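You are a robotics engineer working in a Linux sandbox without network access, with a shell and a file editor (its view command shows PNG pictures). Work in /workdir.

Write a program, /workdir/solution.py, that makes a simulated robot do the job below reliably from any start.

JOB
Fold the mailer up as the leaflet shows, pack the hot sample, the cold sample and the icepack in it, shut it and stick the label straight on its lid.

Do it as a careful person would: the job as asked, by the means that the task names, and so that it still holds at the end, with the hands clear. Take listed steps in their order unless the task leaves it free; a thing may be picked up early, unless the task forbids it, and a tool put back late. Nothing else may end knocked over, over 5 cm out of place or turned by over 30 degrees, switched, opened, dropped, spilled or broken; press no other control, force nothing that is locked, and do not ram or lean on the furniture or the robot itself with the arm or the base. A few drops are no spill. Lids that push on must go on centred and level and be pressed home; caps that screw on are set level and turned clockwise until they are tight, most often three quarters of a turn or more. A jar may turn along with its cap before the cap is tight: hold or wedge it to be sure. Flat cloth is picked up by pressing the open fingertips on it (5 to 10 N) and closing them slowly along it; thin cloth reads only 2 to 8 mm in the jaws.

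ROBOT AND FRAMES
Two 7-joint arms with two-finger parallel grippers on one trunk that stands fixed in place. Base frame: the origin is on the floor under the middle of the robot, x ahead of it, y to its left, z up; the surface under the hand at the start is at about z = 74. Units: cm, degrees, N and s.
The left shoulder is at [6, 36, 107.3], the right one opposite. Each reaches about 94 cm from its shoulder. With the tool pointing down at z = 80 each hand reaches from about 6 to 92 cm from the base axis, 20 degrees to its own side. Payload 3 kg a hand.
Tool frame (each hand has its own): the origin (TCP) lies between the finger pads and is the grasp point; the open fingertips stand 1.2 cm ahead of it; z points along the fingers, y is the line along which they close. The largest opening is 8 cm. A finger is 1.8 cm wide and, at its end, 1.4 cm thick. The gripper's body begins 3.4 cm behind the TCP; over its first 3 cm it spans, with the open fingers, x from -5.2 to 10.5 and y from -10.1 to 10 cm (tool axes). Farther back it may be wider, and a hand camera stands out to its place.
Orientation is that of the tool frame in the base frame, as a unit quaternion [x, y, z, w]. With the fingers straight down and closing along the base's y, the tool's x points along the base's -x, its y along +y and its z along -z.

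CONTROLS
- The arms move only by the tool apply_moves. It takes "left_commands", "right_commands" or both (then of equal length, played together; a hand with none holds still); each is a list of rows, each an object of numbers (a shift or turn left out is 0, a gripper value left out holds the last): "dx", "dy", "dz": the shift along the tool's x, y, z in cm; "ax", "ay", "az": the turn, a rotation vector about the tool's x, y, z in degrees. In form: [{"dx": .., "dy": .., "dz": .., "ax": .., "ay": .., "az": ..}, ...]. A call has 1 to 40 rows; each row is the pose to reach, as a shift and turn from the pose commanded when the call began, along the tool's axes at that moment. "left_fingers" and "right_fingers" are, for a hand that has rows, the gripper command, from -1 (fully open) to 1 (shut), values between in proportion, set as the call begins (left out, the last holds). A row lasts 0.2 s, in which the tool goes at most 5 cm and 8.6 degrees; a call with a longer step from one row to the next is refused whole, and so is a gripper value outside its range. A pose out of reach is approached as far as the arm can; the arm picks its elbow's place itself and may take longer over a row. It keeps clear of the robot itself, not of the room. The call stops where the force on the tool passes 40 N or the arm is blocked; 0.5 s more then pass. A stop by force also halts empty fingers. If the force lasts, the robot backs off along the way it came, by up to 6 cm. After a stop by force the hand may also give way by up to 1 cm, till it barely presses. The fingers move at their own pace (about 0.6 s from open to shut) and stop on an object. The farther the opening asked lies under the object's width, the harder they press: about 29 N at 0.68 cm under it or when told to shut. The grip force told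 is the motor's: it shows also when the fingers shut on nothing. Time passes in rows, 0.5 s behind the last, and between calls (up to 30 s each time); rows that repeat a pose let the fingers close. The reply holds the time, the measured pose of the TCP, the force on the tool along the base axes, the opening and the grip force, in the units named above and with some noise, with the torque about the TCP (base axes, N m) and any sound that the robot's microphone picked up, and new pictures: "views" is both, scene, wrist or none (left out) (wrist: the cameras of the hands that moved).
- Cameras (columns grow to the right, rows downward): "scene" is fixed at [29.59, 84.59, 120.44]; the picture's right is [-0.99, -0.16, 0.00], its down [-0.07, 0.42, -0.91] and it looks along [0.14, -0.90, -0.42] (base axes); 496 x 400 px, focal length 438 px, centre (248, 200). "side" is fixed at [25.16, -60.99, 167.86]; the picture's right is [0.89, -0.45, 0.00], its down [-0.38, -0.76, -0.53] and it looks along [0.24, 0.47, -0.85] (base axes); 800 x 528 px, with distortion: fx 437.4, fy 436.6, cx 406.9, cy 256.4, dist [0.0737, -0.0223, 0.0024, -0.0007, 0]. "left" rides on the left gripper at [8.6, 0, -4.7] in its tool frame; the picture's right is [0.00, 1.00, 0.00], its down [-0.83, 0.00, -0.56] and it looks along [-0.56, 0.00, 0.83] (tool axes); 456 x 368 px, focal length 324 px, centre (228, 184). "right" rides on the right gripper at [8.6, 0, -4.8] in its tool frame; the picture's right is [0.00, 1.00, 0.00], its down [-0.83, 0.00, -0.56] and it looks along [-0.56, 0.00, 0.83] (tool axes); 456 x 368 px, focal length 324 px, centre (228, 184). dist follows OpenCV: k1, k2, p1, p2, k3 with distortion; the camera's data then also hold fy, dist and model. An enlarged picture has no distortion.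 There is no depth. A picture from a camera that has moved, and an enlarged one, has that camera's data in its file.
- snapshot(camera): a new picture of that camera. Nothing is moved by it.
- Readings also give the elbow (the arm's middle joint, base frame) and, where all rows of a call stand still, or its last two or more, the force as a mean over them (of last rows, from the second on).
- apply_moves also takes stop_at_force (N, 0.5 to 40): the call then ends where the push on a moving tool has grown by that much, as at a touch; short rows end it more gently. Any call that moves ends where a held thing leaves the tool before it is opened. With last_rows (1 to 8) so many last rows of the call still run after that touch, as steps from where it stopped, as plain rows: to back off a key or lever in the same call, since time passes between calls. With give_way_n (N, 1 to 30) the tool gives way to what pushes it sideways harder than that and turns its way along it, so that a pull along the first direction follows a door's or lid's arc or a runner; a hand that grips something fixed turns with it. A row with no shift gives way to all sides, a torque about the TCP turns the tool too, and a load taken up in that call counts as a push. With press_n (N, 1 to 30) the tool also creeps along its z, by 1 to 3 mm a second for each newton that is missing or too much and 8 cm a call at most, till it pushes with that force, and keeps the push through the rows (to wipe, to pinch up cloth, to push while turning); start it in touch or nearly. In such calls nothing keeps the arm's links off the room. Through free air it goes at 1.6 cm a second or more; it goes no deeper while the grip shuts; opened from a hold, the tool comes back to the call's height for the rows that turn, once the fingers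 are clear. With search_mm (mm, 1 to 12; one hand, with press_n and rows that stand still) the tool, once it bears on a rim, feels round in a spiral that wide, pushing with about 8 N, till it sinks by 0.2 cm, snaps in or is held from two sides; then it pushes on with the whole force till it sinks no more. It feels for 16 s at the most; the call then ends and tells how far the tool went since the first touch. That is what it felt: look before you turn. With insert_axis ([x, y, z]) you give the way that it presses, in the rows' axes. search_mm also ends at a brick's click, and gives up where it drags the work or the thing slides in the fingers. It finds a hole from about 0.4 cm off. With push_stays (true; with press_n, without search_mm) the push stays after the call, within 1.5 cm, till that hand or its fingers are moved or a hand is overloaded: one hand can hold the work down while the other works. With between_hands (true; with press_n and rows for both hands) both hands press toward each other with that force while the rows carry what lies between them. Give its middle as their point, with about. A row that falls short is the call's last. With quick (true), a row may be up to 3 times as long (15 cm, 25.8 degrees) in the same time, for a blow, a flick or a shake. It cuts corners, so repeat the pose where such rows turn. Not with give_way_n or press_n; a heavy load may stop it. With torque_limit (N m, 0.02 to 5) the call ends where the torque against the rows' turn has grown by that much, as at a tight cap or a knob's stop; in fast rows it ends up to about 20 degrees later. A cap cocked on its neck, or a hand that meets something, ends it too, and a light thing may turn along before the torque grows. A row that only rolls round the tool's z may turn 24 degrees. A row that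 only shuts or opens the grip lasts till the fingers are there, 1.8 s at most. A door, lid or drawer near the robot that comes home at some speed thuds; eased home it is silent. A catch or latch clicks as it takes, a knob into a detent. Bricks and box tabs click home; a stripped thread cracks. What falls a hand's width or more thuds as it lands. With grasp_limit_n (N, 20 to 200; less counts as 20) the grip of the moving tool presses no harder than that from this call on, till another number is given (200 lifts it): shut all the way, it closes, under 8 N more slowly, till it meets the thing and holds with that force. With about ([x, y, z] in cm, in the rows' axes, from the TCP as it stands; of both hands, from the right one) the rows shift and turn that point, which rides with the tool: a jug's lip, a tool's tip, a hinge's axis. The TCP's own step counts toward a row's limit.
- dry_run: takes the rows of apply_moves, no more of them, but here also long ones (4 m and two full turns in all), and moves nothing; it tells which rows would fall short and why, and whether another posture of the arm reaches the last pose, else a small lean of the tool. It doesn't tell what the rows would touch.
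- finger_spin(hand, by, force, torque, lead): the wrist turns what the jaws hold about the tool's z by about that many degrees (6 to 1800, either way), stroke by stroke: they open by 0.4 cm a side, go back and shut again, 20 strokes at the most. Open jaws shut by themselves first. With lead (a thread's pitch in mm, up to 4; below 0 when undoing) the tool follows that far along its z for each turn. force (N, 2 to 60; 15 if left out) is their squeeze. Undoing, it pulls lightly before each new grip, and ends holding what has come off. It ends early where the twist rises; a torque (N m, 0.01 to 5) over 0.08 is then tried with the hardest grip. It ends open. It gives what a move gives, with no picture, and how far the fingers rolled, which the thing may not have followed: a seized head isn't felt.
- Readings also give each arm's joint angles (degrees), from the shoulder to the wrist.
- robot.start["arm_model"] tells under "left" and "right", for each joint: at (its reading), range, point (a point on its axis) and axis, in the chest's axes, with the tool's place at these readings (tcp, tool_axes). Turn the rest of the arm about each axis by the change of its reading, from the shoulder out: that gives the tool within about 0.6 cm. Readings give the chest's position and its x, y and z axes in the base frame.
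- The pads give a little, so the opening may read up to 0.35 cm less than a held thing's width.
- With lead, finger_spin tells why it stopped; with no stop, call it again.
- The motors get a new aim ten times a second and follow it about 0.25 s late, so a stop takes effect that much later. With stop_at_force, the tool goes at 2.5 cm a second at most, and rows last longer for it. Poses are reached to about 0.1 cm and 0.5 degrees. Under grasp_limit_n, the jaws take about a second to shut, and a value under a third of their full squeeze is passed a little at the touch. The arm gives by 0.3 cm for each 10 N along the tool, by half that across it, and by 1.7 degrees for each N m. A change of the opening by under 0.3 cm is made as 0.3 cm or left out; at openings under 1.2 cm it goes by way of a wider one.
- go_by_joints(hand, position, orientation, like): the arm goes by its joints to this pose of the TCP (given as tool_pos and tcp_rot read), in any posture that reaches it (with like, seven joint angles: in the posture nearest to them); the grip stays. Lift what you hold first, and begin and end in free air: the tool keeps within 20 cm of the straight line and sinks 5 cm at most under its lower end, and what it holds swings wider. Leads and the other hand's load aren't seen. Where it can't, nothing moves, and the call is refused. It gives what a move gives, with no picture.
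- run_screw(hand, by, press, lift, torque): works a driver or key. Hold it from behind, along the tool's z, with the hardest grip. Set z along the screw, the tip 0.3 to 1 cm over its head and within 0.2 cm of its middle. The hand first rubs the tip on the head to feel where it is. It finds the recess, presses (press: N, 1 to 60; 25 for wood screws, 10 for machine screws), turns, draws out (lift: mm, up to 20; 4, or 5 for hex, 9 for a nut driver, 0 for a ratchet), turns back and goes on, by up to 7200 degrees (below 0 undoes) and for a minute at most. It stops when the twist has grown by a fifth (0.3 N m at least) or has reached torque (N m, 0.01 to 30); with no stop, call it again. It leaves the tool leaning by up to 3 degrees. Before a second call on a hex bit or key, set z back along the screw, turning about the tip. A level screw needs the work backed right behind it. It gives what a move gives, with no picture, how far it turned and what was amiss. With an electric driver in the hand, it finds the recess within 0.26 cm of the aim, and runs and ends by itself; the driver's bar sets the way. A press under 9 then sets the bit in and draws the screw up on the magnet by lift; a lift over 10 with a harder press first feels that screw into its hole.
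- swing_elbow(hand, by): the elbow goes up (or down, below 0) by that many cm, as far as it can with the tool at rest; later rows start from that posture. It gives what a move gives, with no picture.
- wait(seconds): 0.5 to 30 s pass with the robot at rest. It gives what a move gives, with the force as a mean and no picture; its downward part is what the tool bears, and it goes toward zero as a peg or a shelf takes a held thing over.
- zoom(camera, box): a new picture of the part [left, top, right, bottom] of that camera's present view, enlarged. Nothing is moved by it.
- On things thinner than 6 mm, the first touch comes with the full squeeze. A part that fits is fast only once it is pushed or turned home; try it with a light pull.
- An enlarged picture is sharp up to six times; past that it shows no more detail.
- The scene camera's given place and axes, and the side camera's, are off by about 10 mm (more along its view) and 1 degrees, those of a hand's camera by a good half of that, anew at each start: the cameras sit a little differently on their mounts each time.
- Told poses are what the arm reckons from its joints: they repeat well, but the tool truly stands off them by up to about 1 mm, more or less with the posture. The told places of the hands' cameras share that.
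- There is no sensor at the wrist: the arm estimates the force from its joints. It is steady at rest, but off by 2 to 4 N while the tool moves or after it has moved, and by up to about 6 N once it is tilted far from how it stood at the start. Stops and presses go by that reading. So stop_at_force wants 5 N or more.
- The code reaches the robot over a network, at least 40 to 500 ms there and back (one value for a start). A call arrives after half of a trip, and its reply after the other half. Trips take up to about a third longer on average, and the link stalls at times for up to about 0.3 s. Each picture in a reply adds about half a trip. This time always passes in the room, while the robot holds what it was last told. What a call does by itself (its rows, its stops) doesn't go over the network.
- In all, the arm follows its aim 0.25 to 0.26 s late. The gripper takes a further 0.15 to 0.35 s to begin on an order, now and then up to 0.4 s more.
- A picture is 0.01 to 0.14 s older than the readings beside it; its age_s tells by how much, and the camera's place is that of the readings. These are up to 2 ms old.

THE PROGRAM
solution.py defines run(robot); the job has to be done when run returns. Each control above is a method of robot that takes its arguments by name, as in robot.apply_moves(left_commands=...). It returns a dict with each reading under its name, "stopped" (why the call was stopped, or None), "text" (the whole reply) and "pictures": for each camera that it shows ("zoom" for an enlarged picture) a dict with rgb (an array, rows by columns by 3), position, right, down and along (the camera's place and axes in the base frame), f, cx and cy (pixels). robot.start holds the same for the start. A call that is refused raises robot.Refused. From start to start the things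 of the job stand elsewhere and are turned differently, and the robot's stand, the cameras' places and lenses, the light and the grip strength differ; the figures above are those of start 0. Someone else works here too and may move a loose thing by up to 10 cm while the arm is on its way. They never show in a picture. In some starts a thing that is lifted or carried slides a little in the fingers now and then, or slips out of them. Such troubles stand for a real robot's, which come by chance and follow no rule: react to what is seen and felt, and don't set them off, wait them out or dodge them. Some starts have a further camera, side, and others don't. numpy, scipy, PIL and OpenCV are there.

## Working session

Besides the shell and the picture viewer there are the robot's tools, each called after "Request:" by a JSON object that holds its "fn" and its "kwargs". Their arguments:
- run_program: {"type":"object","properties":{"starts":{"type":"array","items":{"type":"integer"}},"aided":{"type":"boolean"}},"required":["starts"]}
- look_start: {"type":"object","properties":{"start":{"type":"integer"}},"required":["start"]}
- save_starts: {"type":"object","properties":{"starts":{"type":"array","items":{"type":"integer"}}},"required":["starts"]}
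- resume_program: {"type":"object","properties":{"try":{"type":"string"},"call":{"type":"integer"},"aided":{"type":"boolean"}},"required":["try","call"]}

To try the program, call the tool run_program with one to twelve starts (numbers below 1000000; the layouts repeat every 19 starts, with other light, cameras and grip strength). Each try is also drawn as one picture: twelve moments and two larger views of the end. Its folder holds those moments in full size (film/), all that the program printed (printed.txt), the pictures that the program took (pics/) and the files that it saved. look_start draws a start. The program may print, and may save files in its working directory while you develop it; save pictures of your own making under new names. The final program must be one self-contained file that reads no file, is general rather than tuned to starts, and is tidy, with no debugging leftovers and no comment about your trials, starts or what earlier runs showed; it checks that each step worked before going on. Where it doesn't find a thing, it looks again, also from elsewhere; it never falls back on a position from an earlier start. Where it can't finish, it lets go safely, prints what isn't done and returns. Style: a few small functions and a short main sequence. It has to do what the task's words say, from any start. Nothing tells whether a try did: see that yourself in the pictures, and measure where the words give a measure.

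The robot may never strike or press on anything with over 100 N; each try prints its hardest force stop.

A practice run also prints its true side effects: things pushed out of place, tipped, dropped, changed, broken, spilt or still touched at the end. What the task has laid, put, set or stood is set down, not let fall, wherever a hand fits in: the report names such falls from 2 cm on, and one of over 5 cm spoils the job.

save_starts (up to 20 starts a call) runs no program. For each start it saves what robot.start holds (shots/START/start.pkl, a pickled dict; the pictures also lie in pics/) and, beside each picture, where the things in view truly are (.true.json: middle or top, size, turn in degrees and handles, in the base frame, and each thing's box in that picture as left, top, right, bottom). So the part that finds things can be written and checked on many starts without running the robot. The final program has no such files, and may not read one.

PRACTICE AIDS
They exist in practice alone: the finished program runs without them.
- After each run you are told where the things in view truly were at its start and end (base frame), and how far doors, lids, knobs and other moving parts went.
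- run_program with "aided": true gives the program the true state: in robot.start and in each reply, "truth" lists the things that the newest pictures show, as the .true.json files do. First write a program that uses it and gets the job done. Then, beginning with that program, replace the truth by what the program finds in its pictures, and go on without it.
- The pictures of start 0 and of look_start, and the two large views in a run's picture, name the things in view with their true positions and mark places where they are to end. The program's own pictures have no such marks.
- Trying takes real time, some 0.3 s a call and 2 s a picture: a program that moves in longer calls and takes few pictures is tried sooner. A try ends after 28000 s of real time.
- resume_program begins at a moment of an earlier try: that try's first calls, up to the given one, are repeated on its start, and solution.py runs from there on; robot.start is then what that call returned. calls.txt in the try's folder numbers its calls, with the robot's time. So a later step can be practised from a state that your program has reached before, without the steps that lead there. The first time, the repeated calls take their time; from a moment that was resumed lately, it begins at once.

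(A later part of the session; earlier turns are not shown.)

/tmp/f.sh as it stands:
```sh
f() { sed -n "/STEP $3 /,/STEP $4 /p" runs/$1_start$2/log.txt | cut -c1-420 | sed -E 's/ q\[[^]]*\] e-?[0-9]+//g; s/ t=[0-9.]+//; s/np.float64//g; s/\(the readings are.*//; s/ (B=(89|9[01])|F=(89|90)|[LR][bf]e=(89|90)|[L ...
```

```bash
cd /workdir; . /tmp/f.sh; cp -r dev/src dev/src_100; grep -H "passed its limit" runs/100_start*/log.txt | grep -v FAILED | sed -E 's/runs.100_//; s/.log.txt: *//; s/ L[ *].*!!/ /' | cut -c1-170; echo; f 100 10 2 3 | cut -c1-230; echo; f 100 11 7 8 | cut -c1-200 | sed -E 's/ ?(Riw|Liw|Rwt|Lwt|tuck|lid)=-?[0-9]+//g' | head -24
```

```text
start1057 t=108.0 fold_back_ear:709 fold_left_ears:740 ['stopped in row 7 (left hand): the force on the tool passed its limit at 41 N (the readings are from after the sto
start1058 t=109.5 fold_back_ear:709 fold_left_ears:740 ['stopped in row 3 (left hand): the force on the tool passed its limit at 45 N (the readings are from after the sto
start1316 t=27.2 shove:576 square_up:591 ['stopped in row 19 (left hand): the force on the tool passed its limit at 40 N (the readings are from after the stop); the comma
start15160 t=274.0 pack:900 ['stopped in row 1 (left hand): the force on the tool passed its limit at 40 N (the readings are from after the stop); the commanded pose is n
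start1783 t=167.5 lock_flap:825 roll_side:839 ['stopped in row 4 (right hand): the force on the tool passed its limit at 40 N (the readings are from after the stop); the 
start415 t=26.4 shove:576 square_up:591 ['stopped in row 25 (left hand): the force on the tool passed its limit at 40 N (the readings are from after the stop); the comman
start416 t=28.9 shove:576 square_up:591 ['stopped in row 8 (left hand): the force on the tool passed its limit at 40 N (the readings are from after the stop); the command
start426 t=54.9 shove:576 square_up:591 ['stopped in row 39 (left hand): the force on the tool passed its limit at 40 N (the readings are from after the stop); the comman
start427 t=60.2 shove:576 square_up:591 ['stopped in row 21 (left hand): the force on the tool passed its limit at 40 N (the readings are from after the stop); the comman
start8232 t=409.5 tuck_in:1020 shut_lid:1034 ['stopped in row 2 (right hand): the force on the tool passed its limit at 49 N (the readings are from after the stop); the c

STEP 2 fold in the right ears call=42 box[-0.1  0.4  0.2] 0.0 tilt0 B=59 F=83 Rfe=80 ((28.75), (42.0), (2.0))
45 make_room:669 L* F[0, 0, 2] o0.26/43 R F[1, 1, 0] o0.0/33 B=59 F=81 Rfe=80 box[ 0.  -1.6  0.4] 0.0 tilt2  
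46 make_room:670 L* F[-1, -1, 2] o0.26/42 R F[2, 1, 0] o0.0/33 B=59 F=83 Rfe=80 box[ 0.  -1.6  0.2] 0.0 tilt1  
47 regroup:225 L F[-2, 0, 2] o0.26/43 R* F[2, -1, 1] o0.0/34 B=59 F=83 Rfe=80 box[-0.1  0.4  0.2] 0.0 tilt1  
48 take_hold:675 L F[-2, 0, 2] o0.26/43 R* F[1, -1, 1] o2.49/0 B=59 F=83 Rbe=78 Rfe=80 box[-0.1  0.4  0.2] 0.0 tilt1  
49 take_hold:676 L F[-2, 0, 2] o0.26/43 R* F[1, -1, 3] o2.49/0 B=59 F=83 Rbe=78 Rfe=80 box[-0.1  0.4  0.2] 0.0 tilt1  
50 take_hold:677 L F[-1, 0, 2] o0.26/43 R* F[1, -3, 3] o2.49/0 B=59 F=83 Rbe=78 Rfe=80 box[-0.1  0.4  0.2] 0.0 tilt1  
51 pinch:218 L F[2, 0, 2] o0.26/43 R* F[-1, -3, 3] o0.29/43 B=59 F=83 Rbe=78 Rfe=80 box[0.  0.5 0.2] 0.0 tilt1  
52 let_go:682 L* F[0, 0, 0] o2.46/0 R F[1, -2, 4] o0.29/43 B=60 F=82 Rbe=78 Rfe=80 box[0.2 0.4 0.2] 0.0 tilt1  
53 park:693 L* F[-1, 0, 0] o2.46/0 R F[2, -2, 3] o0.29/43 B=60 F=82 Rbe=78 Rfe=80 box[0.1 0.4 0.2] 0.0 tilt1  
  54 fold_left_ears:739 L F[0, -1, 0] o2.46/0 R* F[0, -3, 8] o0.29/42 B=60 F=83 Rbe=78 Rfe=80 box[0.2 0.4 0.1] 0.0 tilt0  
55 regroup:225 L* F[-1, 0, 0] o2.46/0 R F[0, -1, 7] o0.29/43 B=60 F=83 Rbe=78 Rfe=80 box[0.2 0.4 0.2] 0.0 tilt0  
56 fold_back_ear:708 L* F[0, 1, 2] o2.96/0 R F[0, -2, 9] o0.29/43 F=83 Rbe=78 Rfe=80 box[0.2 0.4 0.1] 0.0 tilt0  
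57 fold_back_ear:709 L* F[1, 0, 3] o2.96/0 R F[0, -2, 4] o0.29/43 F=84 Rbe=78 Rfe=80 box[-0.2 -0.1  0.2] 0.0 tilt0  !!['stopped in row 7 (left hand): the force on the tool passed its limit at 41 N 
58 fold_back_ear:709 L* F[2, 2, 3] o2.96/1 R* F[2, -2, 2] o0.29/43 F=84 Rbe=78 Rfe=80 box[-0.1  0.   0.2] 0.0 tilt0  !!['stopped in row 3 (left hand): the force on the tool passed its limit at 45 N 
FAILED fold in the left ears Trouble('stopped in row 3 (left hand): the force on the tool passed its limit at 45 N 
STEP 3 fold in the left ears call=58 box[-0.1  0.   0.2] 0.0 tilt0 F=84 Rbe=78 Rfe=80 ((28.75), (42.0), (0.0))

STEP 7 crease the tuck flap call=133 box[0.  0.3 0.1] 0.0 tilt0 ((33.5), (46.0), (0.0))
  136 pack:886 L F[-1, -1, -4] o2.5/0 R* F[1, -2, 1] o8.0/0 box[0.  0.3 0.1] 0.0 tilt0  
137 search:554 L* F[-2, 0, -2] o8.0/0 R F[1, -1, 1] o8.0/0 box[0.  0.3 0.1] 0.0 tilt0  
   find hot sample [  55.16   41.27 -106.  ] 0.8 err[-0.14 -0.13 -0.  ]
  139 pack:894 L* F[-1, 1, 0] o6.2/0 R F[2, -1, 0] o8.0/0 box[0.  0.3 0.1] 0.0 tilt0  
   find hot sample [  55.25   41.6  -106.  ] 0.87 err[-0.05  0.2  -0.  ]
  141 pack:898 L* F[0, 1, -2] o6.2/0 R F[1, -1, 1] o8.0/0 box[0.  0.3 0.1] 0.0 tilt0  
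  142 pack:899 L* F[1, 2, -2] o6.2/0 R F[2, 0, 2] o8.0/0 box[0.  0.3 0.1] 0.0 tilt0  
  143 pack:900 L* F[1, 1, -2] o3.9/38 R F[2, 0, 2] o8.0/0 box[0.  0.3 0.1] 0.0 tilt0  
  144 pack:904 L* F[2, 0, -2] o3.86/37 R F[1, 1, 1] o8.0/0 box[0.  0.3 0.1] 0.0 tilt0  
   fit [46.09  0.39  0.49] 0.77 err[0.09 0.09 0.49]
146 put_in:878 L* F[-1, 1, 0] o3.86/36 R F[0, 0, 1] o8.0/0 box[-0.1 -0.1  0.1] -0.5 tilt0  
147 put_in:879 L* F[-1, 2, -3] o1.87/0 R F[0, 0, 1] o8.0/0 box[-0.1 -0.1  0.1] -0.5 tilt0  !!['stopped in row 3 (left hand): the held thing left the tool; the commanded pose is now the measure
MISSED pack the hot sample it slipped from the fingers
  148 withdraw:241 L* F[0, -1, -2] o3.39/0 R F[0, 0, 1] o8.0/0 box[-0.1 -0.1  0.1] -0.5 tilt0  
  149 withdraw:241 L F[0, 0, -3] o3.39/0 R* F[0, -1, 1] o8.0/0 box[-0.1 -0.1  0.1] -0.5 tilt0  
  150 pack:886 L F[1, 1, -3] o3.39/0 R* F[0, 0, 2] o8.0/0 box[-0.1 -0.1  0.1] -0.5 tilt0  
151 search:554 L* F[2, -1, -2] o7.96/0 R F[1, 0, 1] o8.0/0 box[-0.1 -0.1  0.1] -0.5 tilt0  
   find hot sample [ 73.38  38.22 100.  ] 0.14 err[ 26.98  43.82 -80.  ]
153 search:554 L* F[-3, -2, -2] o7.96/0 R F[1, -1, 2] o8.0/0 box[-0.1 -0.1  0.1] -0.5 tilt0  
   find hot sample [ 85.38  48.04 100.  ] 0.14 err[ 38.98  53.64 -80.  ]
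155 search:554 L* F[1, 2, -2] o7.96/0 R F[1, 1, 1] o8.0/0 box[-0.1 -0.1  0.1] -0.5 tilt0  
   find hot sample [ 65.38  32.7  100.  ] 0.13 err[ 18.98  38.3  -80.  ]
157 search:554 L* F[1, 1, -2] o7.96/0 R F[0, 1, 1] o8.0/0 box[-0.1 -0.1  0.1] -0.5 tilt0  
```

```bash
cd /workdir; . /tmp/f.sh; f 100 8 11 12 | cut -c1-200 | sed -E 's/ ?(Riw|Liw|Rwt|Lwt)=-?[0-9]+//g'; f 100 3 11 12 | cut -c1-200 | sed -E 's/ ?(Riw|Liw|Rwt|Lwt)=-?[0-9]+//g' | head -16
```

```text
STEP 11 crease the wings call=218 box[-0.1  0.3  0.2] -0.8 tilt0 Lwing=172 lid=-20 Rwing=172 tuck=60 hot[ 0.3 -5.2  1.2]/-180/0 col[ 0.  -0.2  1.2]/178/0 ice[-0.2  5.4  1.2]/-180/0 ((23.5), (46.1), (0
221 bring_lid_forward:984 L* F[-2, 0, -6] o0.71/12 R* F[0, 0, 0] o0.65/11 Lwing=172 lid=6 Rwing=172 tuck=60 box[-0.1  0.2  0.2] 0.2 tilt0  
222 bring_lid_forward:985 L* F[-2, -1, -4] o3.61/0 R* F[0, 2, 1] o3.65/0 Lwing=101 Rwing=104 box[-1.1  0.3  0.1] 0.2 tilt0  
223 tuck_in:1013 L* F[-2, -1, -5] o6.51/0 R* F[1, 0, 0] o6.45/0 Lwing=101 Rwing=104 tuck=60 box[-1.1  0.3  0.1] 0.2 tilt0  
224 tuck_in:1014 L* F[-2, 0, -1] o6.53/0 R* F[1, 2, 4] o6.49/1 Lwing=101 lid=32 Rwing=103 tuck=76 box[-1.1  0.3  0.1] 0.2 tilt0  
225 tuck_in:1016 L* F[-1, 0, -2] o6.07/1 R* F[0, 1, 2] o5.96/0 Lwing=101 lid=35 Rwing=103 tuck=88 box[-0.8  0.3  0.1] 1.2 tilt0  
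226 tuck_in:1016 L* F[-2, 1, 0] o5.42/1 R* F[0, 1, 2] o5.38/0 Lwing=101 lid=38 Rwing=103 tuck=95 box[-0.1  0.2  0.1] 0.2 tilt0  
227 tuck_in:1016 L* F[-1, 1, -3] o4.85/0 R* F[0, 3, 3] o4.81/1 Lwing=101 lid=42 Rwing=103 tuck=92 box[0.9 0.3 0.1] 0.2 tilt0  
228 tuck_in:1016 L* F[-2, 0, -1] o4.28/1 R* F[0, 2, 1] o4.37/3 Lwing=101 lid=43 Rwing=103 tuck=102 box[1.1 0.3 0.1] 0.2 tilt0  
229 tuck_in:1017 L* F[0, 2, 23] o4.58/13 R* F[2, 2, 28] o4.56/12 Lwing=101 lid=60 Rwing=103 tuck=101 box[1.1 0.3 0.1] 0.2 tilt0  
230 tuck_in:1018 L* F[6, 1, 21] o5.88/8 R* F[6, 1, 29] o5.84/8 Lwing=101 lid=63 Rwing=103 tuck=94 box[1.1 0.3 0.1] 0.2 tilt0  
231 tuck_in:1019 L* F[8, 0, 26] o7.33/8 R* F[8, 3, 33] o7.33/7 Lwing=101 lid=63 Rwing=103 tuck=93 box[1.1 0.3 0.1] 0.2 tilt0  
232 tuck_in:1020 L* F[-2, -1, -5] o6.97/1 R* F[0, 1, 1] o6.97/0 Lwing=101 lid=64 Rwing=103 tuck=67 box[1.  0.3 0.1] 0.2 tilt0  !!['stopped in row 2 (right hand): the force on the tool passed its limit
233 tuck_in:1020 L* F[-1, -3, 6] o7.01/0 R* F[1, 2, 13] o7.43/1 F=91 Lwing=101 Rwing=103 tuck=42 box[0.9 0.3 0.1] 1.2 tilt0  
234 tuck_in:1021 L* F[-2, -1, -3] o6.99/0 R* F[0, 3, 0] o7.41/0 Lwing=101 Rwing=103 tuck=52 box[0.9 1.  0.1] -0.8 tilt0  
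235 regroup:225 L F[-1, 0, -4] o6.99/0 R* F[-2, 2, -1] o7.41/0 F=91 Lwing=101 lid=47 Rwing=103 tuck=52 box[0.9 1.  0.1] -0.8 tilt0  
236 regroup:225 L* F[-3, 0, -2] o6.99/0 R F[-1, 2, 0] o7.41/0 Lwing=101 lid=47 Rwing=103 tuck=52 box[0.9 1.  0.1] -0.8 tilt0  
   fit [46.11  0.99 -1.52] 0.24 err[-0.89 -0.11 -0.52]
238 locate_box:547 L* F[0, -2, -1] o6.99/0 R F[-2, 2, 0] o7.41/0 Lwing=101 lid=47 Rwing=103 tuck=52 box[0.9 1.  0.1] -0.8 tilt0  
   fit [46.85  0.96 -1.69] 0.64 err[-0.15 -0.14 -0.69]
FAILED shut the lid Trouble('the lid is not down in the box') 
STEP 12 shut the lid call=240 box[0.2 0.1 0.1] 0.7 tilt0 Lwing=101 lid=47 Rwing=103 tuck=52 hot[ 0.1 -5.6  1.1]/181/0 col[-0.1 -0.5  1.1]/180/0 ice[-0.4  5.2  1.1]/-178/0 ((23.5), (46.8), (1.0))
STEP 11 crease the wings call=217 box[-0.   0.2  0.2] -0.2 tilt0 Lwing=172 lid=-20 Rwing=172 tuck=61 hot[ 0.4 -5.4  1.2]/180/0 col[ 0.2 -0.3  1.2]/-180/0 ice[-0.5  5.3  1.2]/-178/0 ((33.5), (46.0), (0
220 bring_lid_forward:984 L* F[-1, 2, -1] o0.73/12 R* F[0, -1, 0] o0.64/13 Lwing=172 lid=6 Rwing=172 tuck=61   
221 bring_lid_forward:985 L* F[0, -1, 0] o3.63/0 R* F[0, 0, 0] o3.63/0 Lwing=102 lid=4 Rwing=104 box[-0.5  0.3  0.1] -0.2 tilt0  
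222 tuck_in:1013 L* F[-1, 0, 0] o6.53/0 R* F[-1, -1, -2] o6.53/0 Lwing=102 lid=4 Rwing=104 tuck=61   
223 tuck_in:1014 L* F[1, 1, 1] o6.56/0 R* F[-1, -2, 0] o6.56/0 Lwing=102 lid=30 Rwing=103 tuck=78   
224 tuck_in:1016 L* F[0, 2, 1] o6.05/0 R* F[-1, 0, 0] o5.98/1 Lwing=102 lid=30 Rwing=103 tuck=91   
225 tuck_in:1016 L* F[-1, 1, 2] o5.41/1 R* F[-1, -2, 0] o5.41/0 Lwing=102 lid=31 Rwing=103 tuck=104   
226 tuck_in:1016 L* F[0, 1, 4] o4.84/7 R* F[-1, 0, 2] o4.55/16 Lwing=102 lid=32 Rwing=103 tuck=115   
227 tuck_in:1016 L* F[-2, 2, 6] o4.58/12 R* F[-1, -3, 4] o4.47/11 Lwing=102 lid=36 Rwing=103 tuck=115   
228 tuck_in:1017 L* F[1, 1, 1] o4.29/5 R* F[1, 0, 0] o4.25/3 Lwing=102 Rwing=103 tuck=115 box[0.2 0.3 0.1] -0.2 tilt0  
229 tuck_in:1018 L* F[-1, -1, 2] o5.5/0 R* F[0, -1, 0] o5.46/0 Lwing=102 lid=70 Rwing=103 tuck=103   
230 tuck_in:1019 L* F[-1, 2, 0] o7.0/0 R* F[1, -2, 0] o6.95/0 Lwing=102 lid=71 Rwing=103 tuck=103   
231 tuck_in:1020 L* F[0, 1, 1] o7.0/0 R* F[1, -1, 0] o6.95/0 Lwing=102 lid=91 Rwing=103 tuck=89   
232 tuck_in:1021 L* F[0, 1, 0] o7.0/0 R* F[0, -1, -2] o6.95/0 Lwing=102 lid=91 Rwing=103 tuck=89   
233 regroup:225 L F[1, 0, 0] o7.0/0 R* F[0, -2, 0] o6.95/0 Lwing=102 lid=91 tuck=89   
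234 regroup:225 L* F[1, 0, 1] o7.0/0 R F[1, -2, -1] o6.95/0 Lwing=102 lid=91 Rwing=103 tuck=89   
```

```bash
cd /workdir; ls dev dev/src; wc -l dev/src/*; cat dev/mk2.sh; cat /tmp/f.sh
```

```text
dev:
__pycache__
arms.py
e18.py
e19.py
e24.py
e25.py
e26.py
e27.py
e30.py
e31.py
e32.py
e33.py
e34.py
e35.py
e36.py
e37.py
e38.py
e39.py
e40.py
e41.py
e42.py
e43.py
e44.py
e45.py
e46.py
e47.py
e48.py
e49.py
e50.py
e51.py
e52.py
e53.py
e54.py
e55.py
e56.py
e57.py
e58.py
e59.py
e60.py
e61.py
e62.py
e63.py
e64.py
e65.py
e66.py
e67.py
e68.py
e69.py
e70.py
e71.py
e72.py
e73.py
e74.py
emu.py
harness.py
kin.py
layouts.py
lg.py
lib0.py
lib1.py
mk.sh
mk2.sh
mock.py
mockall.sh
mont.py
ortho.py
pics.py
post.py
routeplot.py
sol.py
src
src_095
src_096
src_097
src_100
steps.py
t1.py
t2.py
vis.py
x1.py

dev/src:
p1.py
p2.py
p3.py
p4.py
  243 dev/src/p1.py
  171 dev/src/p2.py
   73 dev/src/p3.py
  684 dev/src/p4.py
 1171 total
#!/bin/bash
# mk2.sh [h] [extra...]: build solution.py, with the harness if the first argument is h
cd /workdir; cat dev/src/p1.py dev/src/p2.py dev/src/p3.py dev/src/p4.py > dev/sol.py
if [ "$1" = h ]; then shift; cat dev/sol.py dev/harness.py "$@" > solution.py; else cp dev/sol.py solution.py; fi
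python3 -m py_compile solution.py
f() { sed -n "/STEP $3 /,/STEP $4 /p" runs/$1_start$2/log.txt | cut -c1-420 | sed -E 's/ q\[[^]]*\] e-?[0-9]+//g; s/ t=[0-9.]+//; s/np.float64//g; s/\(the readings are.*//; s/ (B=(89|9[01])|F=(89|90)|[LR][bf]e=(89|90)|[LR]iw=9[0-9]|[LR]ow=90|[LR]wt=8[0-9])//g; s/^ *([0-9]+) ([a-z_]+:[0-9]+) [a-z_]+:[0-9]+/\1 \2/'; }
```

```bash
cd /workdir; cat dev/src/p1.py dev/src/p3.py
```

```text
"""Fold the mailer, pack the two samples and the icepack, shut it and stick the label on its lid.

Lengths are in cm, angles in degrees. A side is +1 (left) or -1 (right), for the hands and for the mailer's halves.
The mailer's frame lies under the middle of its floor: u points from the front wall to the lid, v to the left, w up.
"""
import re
from contextlib import suppress

import cv2
import numpy as np
from scipy.ndimage import distance_transform_edt, gaussian_filter, map_coordinates
from scipy.optimize import least_squares
from scipy.spatial.transform import Rotation

LEFT, RIGHT = 1, -1
HAND = {LEFT: "left", RIGHT: "right"}
X, Y, UP = np.eye(3)
SHOULDER = {LEFT: np.array([6, 36, 107.3]), RIGHT: np.array([6, -36, 107.3])}
TABLE = 74.0
TRIES = 4

# The mailer: card thickness, height of the creases in it, half sizes of the floor, height of the walls.
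CARD, CREASE, FRONT, FLANK, WALL = 0.28, 0.14, 5.9, 10.3, 6.3
LID, LID_TOP = 11.5, 6.5

# The gripper: how far the tips stand ahead of the tool point, and a finger's half width and thickness.
TIP, FINGER_X, FINGER_Y = 1.2, 0.875, 1.4
SHUT, OPEN = 0.0, 8.0

# Joint angles with the elbow high: the camera turned to the robot, turned outwards, and reaching in from the side.
PLAIN = [25, -15, 0, 150, 0, 40, 25]
CAMERA_OUT = [24, -10, -8, 149, 0, 42, -73]
SIDEWAYS = [41, 15, -25, 139, 86, 53, 36]


class Trouble(Exception):
    """A step has gone wrong."""


class Missed(Trouble):
    """A step has gone wrong in such a way that it can be begun again."""


# ---------------------------------------------------------------------------------------------------------- geometry

def rotation(axis, angle):
    return Rotation.from_rotvec(np.radians(angle) * np.asarray(axis)).as_matrix()


def ray(angle):
    return np.array([np.cos(np.radians(angle)), np.sin(np.radians(angle))])


def rectangle(u0, u1, v0, v1):
    return np.array([(u0, v0), (u0, v1), (u1, v1), (u1, v0)], float)


def mirrored(half):
    return np.array(half + [(u, -v) for u, v in half[::-1]])


class Frame:
    """A place with three axes u, v, w: that of a thing, a camera or a tool."""

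    def __init__(self, origin, axes):
        self.origin, self.axes = np.asarray(origin, float), axes
        self.u, self.v, self.w = axes.T
        self.x, self.y = self.origin[:2]
        self.heading = np.degrees(np.arctan2(self.u[1], self.u[0]))

    def at(self, u, v, w):
        return self.origin + self.axes @ (u, v, w)

    def spread(self, points):
        """Points (u, v) of this frame's plane, in the base frame."""
        return self.origin + points @ self.axes[:, :2].T

    def local(self, point):
        return (point - self.origin) @ self.axes

    def shifted(self, u=0.0, v=0.0, w=0.0):
        return Frame(self.at(u, v, w), self.axes)

    def moved(self, offset):
        return Frame(self.origin + offset, self.axes)

    def turned(self, axis, angle, pivot):
        turn = rotation(axis, angle)
        return Frame(pivot + turn @ (self.origin - pivot), turn @ self.axes)

    def way_to(self, other):
        """The shift and the rotation vector that lead to the other frame, in this frame's axes."""
        return self.local(other.origin), Rotation.from_matrix(self.axes.T @ other.axes).as_rotvec(degrees=True)

    def apart(self, other):
        return [np.linalg.norm(part) for part in self.way_to(other)]

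    def towards(self, other, share):
        shift, turn = self.way_to(other)
        return Frame(self.at(*share * shift), self.axes @ rotation(turn, share))

    def tool(self, side, yaw=0.0, out=0.0, back=0.0):
        """Axes of a tool pointing down, its camera turned outwards by yaw, leaning outwards and back."""
        down = np.column_stack([-self.u, self.v, -self.w])
        return rotation(self.v, -back) @ rotation(self.u, -side * out) @ rotation(self.w, -side * yaw) @ down


def lying(x, y, heading=0.0, z=TABLE):
    return Frame((x, y, z), rotation(UP, heading))


def touching(point, axes, spot=(0, 0, TIP)):
    """The tool pose that brings a spot of the tool to a point."""
    return Frame(point - axes @ spot, axes)


def viewing(side, target, distance, yaw=0.0, tilt=0.0):
    """The tool pose from which its camera looks at a target, tilted from straight down."""
    axes = lying(0, 0).tool(side, yaw) @ rotation(Y, 34 - tilt)
    return touching(np.asarray(target), axes, (8.6 - 0.56 * distance, 0, -4.7 + 0.83 * distance))


# -------------------------------------------------------------------------------------------------------------- arms

class Arms:
    """Moves both hands along tool poses given in the base frame."""

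    def __init__(self, robot):
        self.robot, self.reading, self.clicks = robot, robot.start, 0
        self.aim = {side: self.pose(side) for side in HAND}
        self.mount = {side: np.zeros(6) for side in HAND}
        self.gain = {}

    def pose(self, side):
        turn = Rotation.from_quat(self.reading[HAND[side] + "_tcp_rot"])
        return Frame(self.reading[HAND[side] + "_tool_pos"], turn.as_matrix())

    def opening(self, side):
        return self.reading[HAND[side] + "_opening"]

    def force(self, side):
        return np.linalg.norm(self.reading[HAND[side] + "_wrist_force"])

    def view(self, side):
        picture = self.robot.snapshot(camera=HAND[side])["pictures"][HAND[side]]
        if side not in self.gain:
            self.gain[side] = balance(np.asarray(picture["rgb"], np.float32))
        return View(picture, self.gain[side], self.mount[side])

    def look(self, *sides):
        return [self.view(side) for side in sides]

    def rows(self, paths, step, turn, least):
        """Cut the hands' paths into common rows of at most the given step and turn."""
        rows, last = [], self.aim
        for i in range(max(map(len, paths.values()))):
            goal = {side: path[min(i, len(path) - 1)] for side, path in paths.items()}
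            ways = np.array([last[side].apart(goal[side]) for side in goal])
            count = max(least, int(np.ceil((ways / (step, turn)).max())))
            rows += [{side: last[side].towards(goal[side], (k + 1) / count) for side in goal} for k in range(count)]
            last = goal
        return rows

    def send(self, rows, grips, **options):
        """Play the rows; returns why they were cut short, if they were."""
        orders = {HAND[side] + "_fingers": 1 - width / 4 for side, width in grips.items()}
        for side in rows[0]:
            ways = [np.concatenate(self.aim[side].way_to(row[side])).tolist() for row in rows]
            orders[HAND[side] + "_commands"] = [dict(zip(("dx", "dy", "dz", "ax", "ay", "az"), way)) for way in ways]
        return self.note(self.robot.apply_moves(**orders, **options), rows[-1])

    def note(self, reading, aims):
        self.reading = reading
        self.clicks += "".join(re.findall("heard.*", reading["text"])).count("click")
        cut = reading["stopped"] or "".join(re.findall("out of reach.*", reading["text"]))
        self.aim.update({side: self.pose(side) for side in (HAND if reading["stopped"] else aims)} if cut else aims)
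        return cut

    def move(self, paths, grips=None, step=4.8, turn=8.3, rows=1, slip=None):
        """Lead hands along their paths together. If a thing leaves the fingers, raise slip, or without one go on.

        A stop by force is passed over once, if it was only a jolt and the hands now bear little.
        """
        plan, jolted = self.rows(paths, step, turn, rows), False
        while plan:
            resting = dict(self.aim)
            cut = self.send(plan[:40], {side: float(width) for side, width in (grips or {}).items()})
            done = int(re.search(r"row (\d+)|$", cut)[1] or 0)
            if not cut:
                plan = plan[40:]
            elif "held thing" in cut and slip:
                raise slip("it slipped from the fingers")
            elif "held thing" in cut:
                plan = self.rejoin(plan[done:] or plan[-1:], resting)
            elif re.search(r"short by [01]\.\d+ cm and [0-5]\.", cut):
                plan = plan[done:] and self.rejoin(plan[done:], resting)
            elif "force" in cut and not jolted and max(map(self.force, HAND)) < 15:
                plan, jolted = self.rejoin(plan[max(done - 1, 0):] or plan[-1:], resting), True
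            else:
                raise Trouble(cut)

    def rejoin(self, rows, resting):
        """The rows that are left after a stop, with a hand that has none going back to where it rested."""
        return self.rows({side: [row.get(side, resting[side]) for row in rows] for side in HAND}, 4.8, 8.3, 1)

    def go(self, side, *poses, grip=None, **options):
        self.move({side: poses}, None if grip is None else {side: grip}, **options)

    def both(self, path, grip=None, **options):
        grips = None if grip is None else dict.fromkeys(HAND, grip)
        self.move({side: path(side) for side in HAND}, grips, **options)

    def grip(self, width, *sides):
        self.move({side: [self.aim[side]] for side in sides}, dict.fromkeys(sides, width), rows=4)

    def pinch(self, *sides, failure=Trouble):
        """Shut the fingers and make sure that card is between them, be it a little aslant."""
        self.grip(SHUT, *sides)
        if not all(0.15 < self.opening(side) < 1.1 for side in sides):
            raise failure("the fingers did not get hold of the card")

    def regroup(self, side, pose, posture):
        """Go to a pose in free air, if possible in a posture that leaves the joints room for what follows."""
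        try:
            reading = self.robot.go_by_joints(hand=HAND[side], position=pose.origin.tolist(), like=posture,
                                              orientation=Rotation.from_matrix(pose.axes).as_quat().tolist())
        except self.robot.Refused:
            return self.go(side, pose)
        cut = self.note(reading, {side: pose})
        if cut:
            raise Trouble(cut)

    def withdraw(self):
        """Set down what the left hand may be carrying, let go of everything and lift both hands clear."""
        if self.opening(LEFT) > 3 and self.reading["left_gripper_force"] > 10:
            down = self.aim[LEFT].moved((TABLE + 2.3 - self.aim[LEFT].origin[2]) * UP)
            self.send(self.rows({LEFT: [down]}, 1, 8, 1)[:40], {}, stop_at_force=6)
        for side in HAND:
            back = self.aim[side].shifted(w=-3)
            way_out = [self.aim[side]] * 4 + [back, back.moved(max(0, TABLE + 14 - back.origin[2]) * UP)]
            self.send(self.rows({side: way_out}, 3, 8, 1), {side: min(self.opening(side) + 1.5, OPEN)})


# ------------------------------------------------------------------------------------------------- room on the table

HAND_PLAN = np.array([(-5.2, -2), (-5.2, 2), (-3, 10.2), (3, 10.2), (11, 2), (11, -2), (3, -10.2), (-3, -10.2)])
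YAWS = np.arange(85, -66, -10)
NOTCH = (13.3, 14.35)
SHOVING_PLAN = mirrored([(-12.2, 13), (-10.4, 15.5), (-6, 16), (-5.4, 23.5), (5.4, 23.5), (6, 16), (14.6, 16.2),
                         (21.1, 14.6), (23.5, 9.2), (29.4, 8.3)])


class Room:
    """The table's near edge, and how far each spot on the table is from what stands there besides the mailer."""
    CELL, CORNER = 0.25, np.array([5, -60])

    def __init__(self, views, blank):
        xs, ys = np.arange(self.CORNER[0], 100, self.CELL), np.arange(self.CORNER[1], 60, self.CELL)
        bare = votes(views, wood, grid(xs, ys, TABLE))
        rise = np.convolve(bare[xs < 45][:, abs(ys) < 35].mean(1), [0.25] * 4 + [-0.25] * 4, "valid")
        if rise.max() < 0.6:
            raise Missed("the table's edge was not seen")
        self.edge = xs[rise.argmax() + 4]
        taken = np.uint8((bare == -1) & (xs > self.edge + 1)[:, None])
        cv2.fillPoly(taken, [np.int32((blank.spread(BLANK)[:, :2] - self.CORNER)[:, ::-1] / self.CELL + 0.5)], 0)
        taken = cv2.morphologyEx(taken, cv2.MORPH_OPEN, np.ones((9, 9)))
        self.free = self.CELL * (distance_transform_edt(1 - taken) - distance_transform_edt(taken))

    def crowding(self, places, outline, margin=1.5):
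        """For places (x, y, heading): by how much the outline there comes nearer to other things than the margin."""
        u, v = np.vstack([outline, along(outline, 1.0)[0]]).T
        x, y, heading = np.moveaxis(np.asarray(places, float), -1, 0)[..., None]
        cos, sin = ray(heading)
        cells = [(x + cos * u - sin * v - self.CORNER[0]) / self.CELL, (y + sin * u + cos * v - self.CORNER[1]) / self.CELL]
        return (margin - map_coordinates(self.free, cells, order=1, mode="nearest").min(-1)).clip(0)

    def station(self, outline, xs, closest, start=None):
        """A place square to the robot where the outline has room, also on the way from start.

        The nearer its x comes to the closest that the arms can work at, the nearer it keeps to the robot's middle.
        """
        places = np.array([(x, y, 0) for x in xs for y in np.arange(-12, 8, 0.5) if abs(y) < 3 + 2 * (x - closest)])
        cost = self.crowding(places, outline) ** 2 + 0.04 * abs(places[:, 1]) + 0.04 * abs(places[:, 0] - xs[0])
        if start:
            cost += self.crowding((places + (start.x, start.y, 0)) / 2, outline, 0.5) ** 2
        return lying(*places[cost.argmin()])

    def hand_crowding(self, side, routes):
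        """For each of the yaws and routes: how crowded, at worst, a hand is that stands in the blank's notch."""
        x, y, heading = np.moveaxis(routes, -1, 0)
        dx, dy = NOTCH[0] * ray(heading) + side * NOTCH[1] * ray(heading + 90)
        places = np.stack(np.broadcast_arrays(x + dx, y + dy, 180 - side * YAWS[:, None, None]), -1)
        return self.crowding(places, HAND_PLAN, 3).max(-1) - 0.002 * YAWS[:, None]

    def route(self, start, goal):
        """A way for the flat blank with one bend that keeps it off other things, and the yaws of the hands on it."""
        start, goal = np.array(start), np.array(goal)
        bends = np.array([(start + goal) / 2 + (dx, dy, turn * (goal - start)[2]) for dx in range(-8, 9, 2)
                          for dy in range(-12, 11, 2) for turn in (-0.5, -0.25, 0, 0.25, 0.5)])
        bends = bends[bends[:, 0] > self.edge + 7.5]
        routes = np.hstack([np.linspace(*leg, 9, axis=1) for leg in ((start, bends), (bends, goal))])
        lengths = sum(np.linalg.norm((bends - end) * (1, 1, 0.3), axis=1) for end in (start, goal))
        crowded = self.crowding(routes, SHOVING_PLAN, 2.5)
        hands = {side: self.hand_crowding(side, routes) for side in HAND}
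        best = ((crowded ** 2).sum(1) + hands[RIGHT].min(0).clip(0) ** 2 + 0.2 * lengths).argmin()
        return [lying(*place) for place in routes[best]], {side: YAWS[hands[side][:, best].argmin()] for side in HAND}


class Job:
    """What the steps share."""

    def __init__(self, robot):
        self.arms, self.attempt = Arms(robot), 0
        self.room = self.box = self.camera_side = None
```

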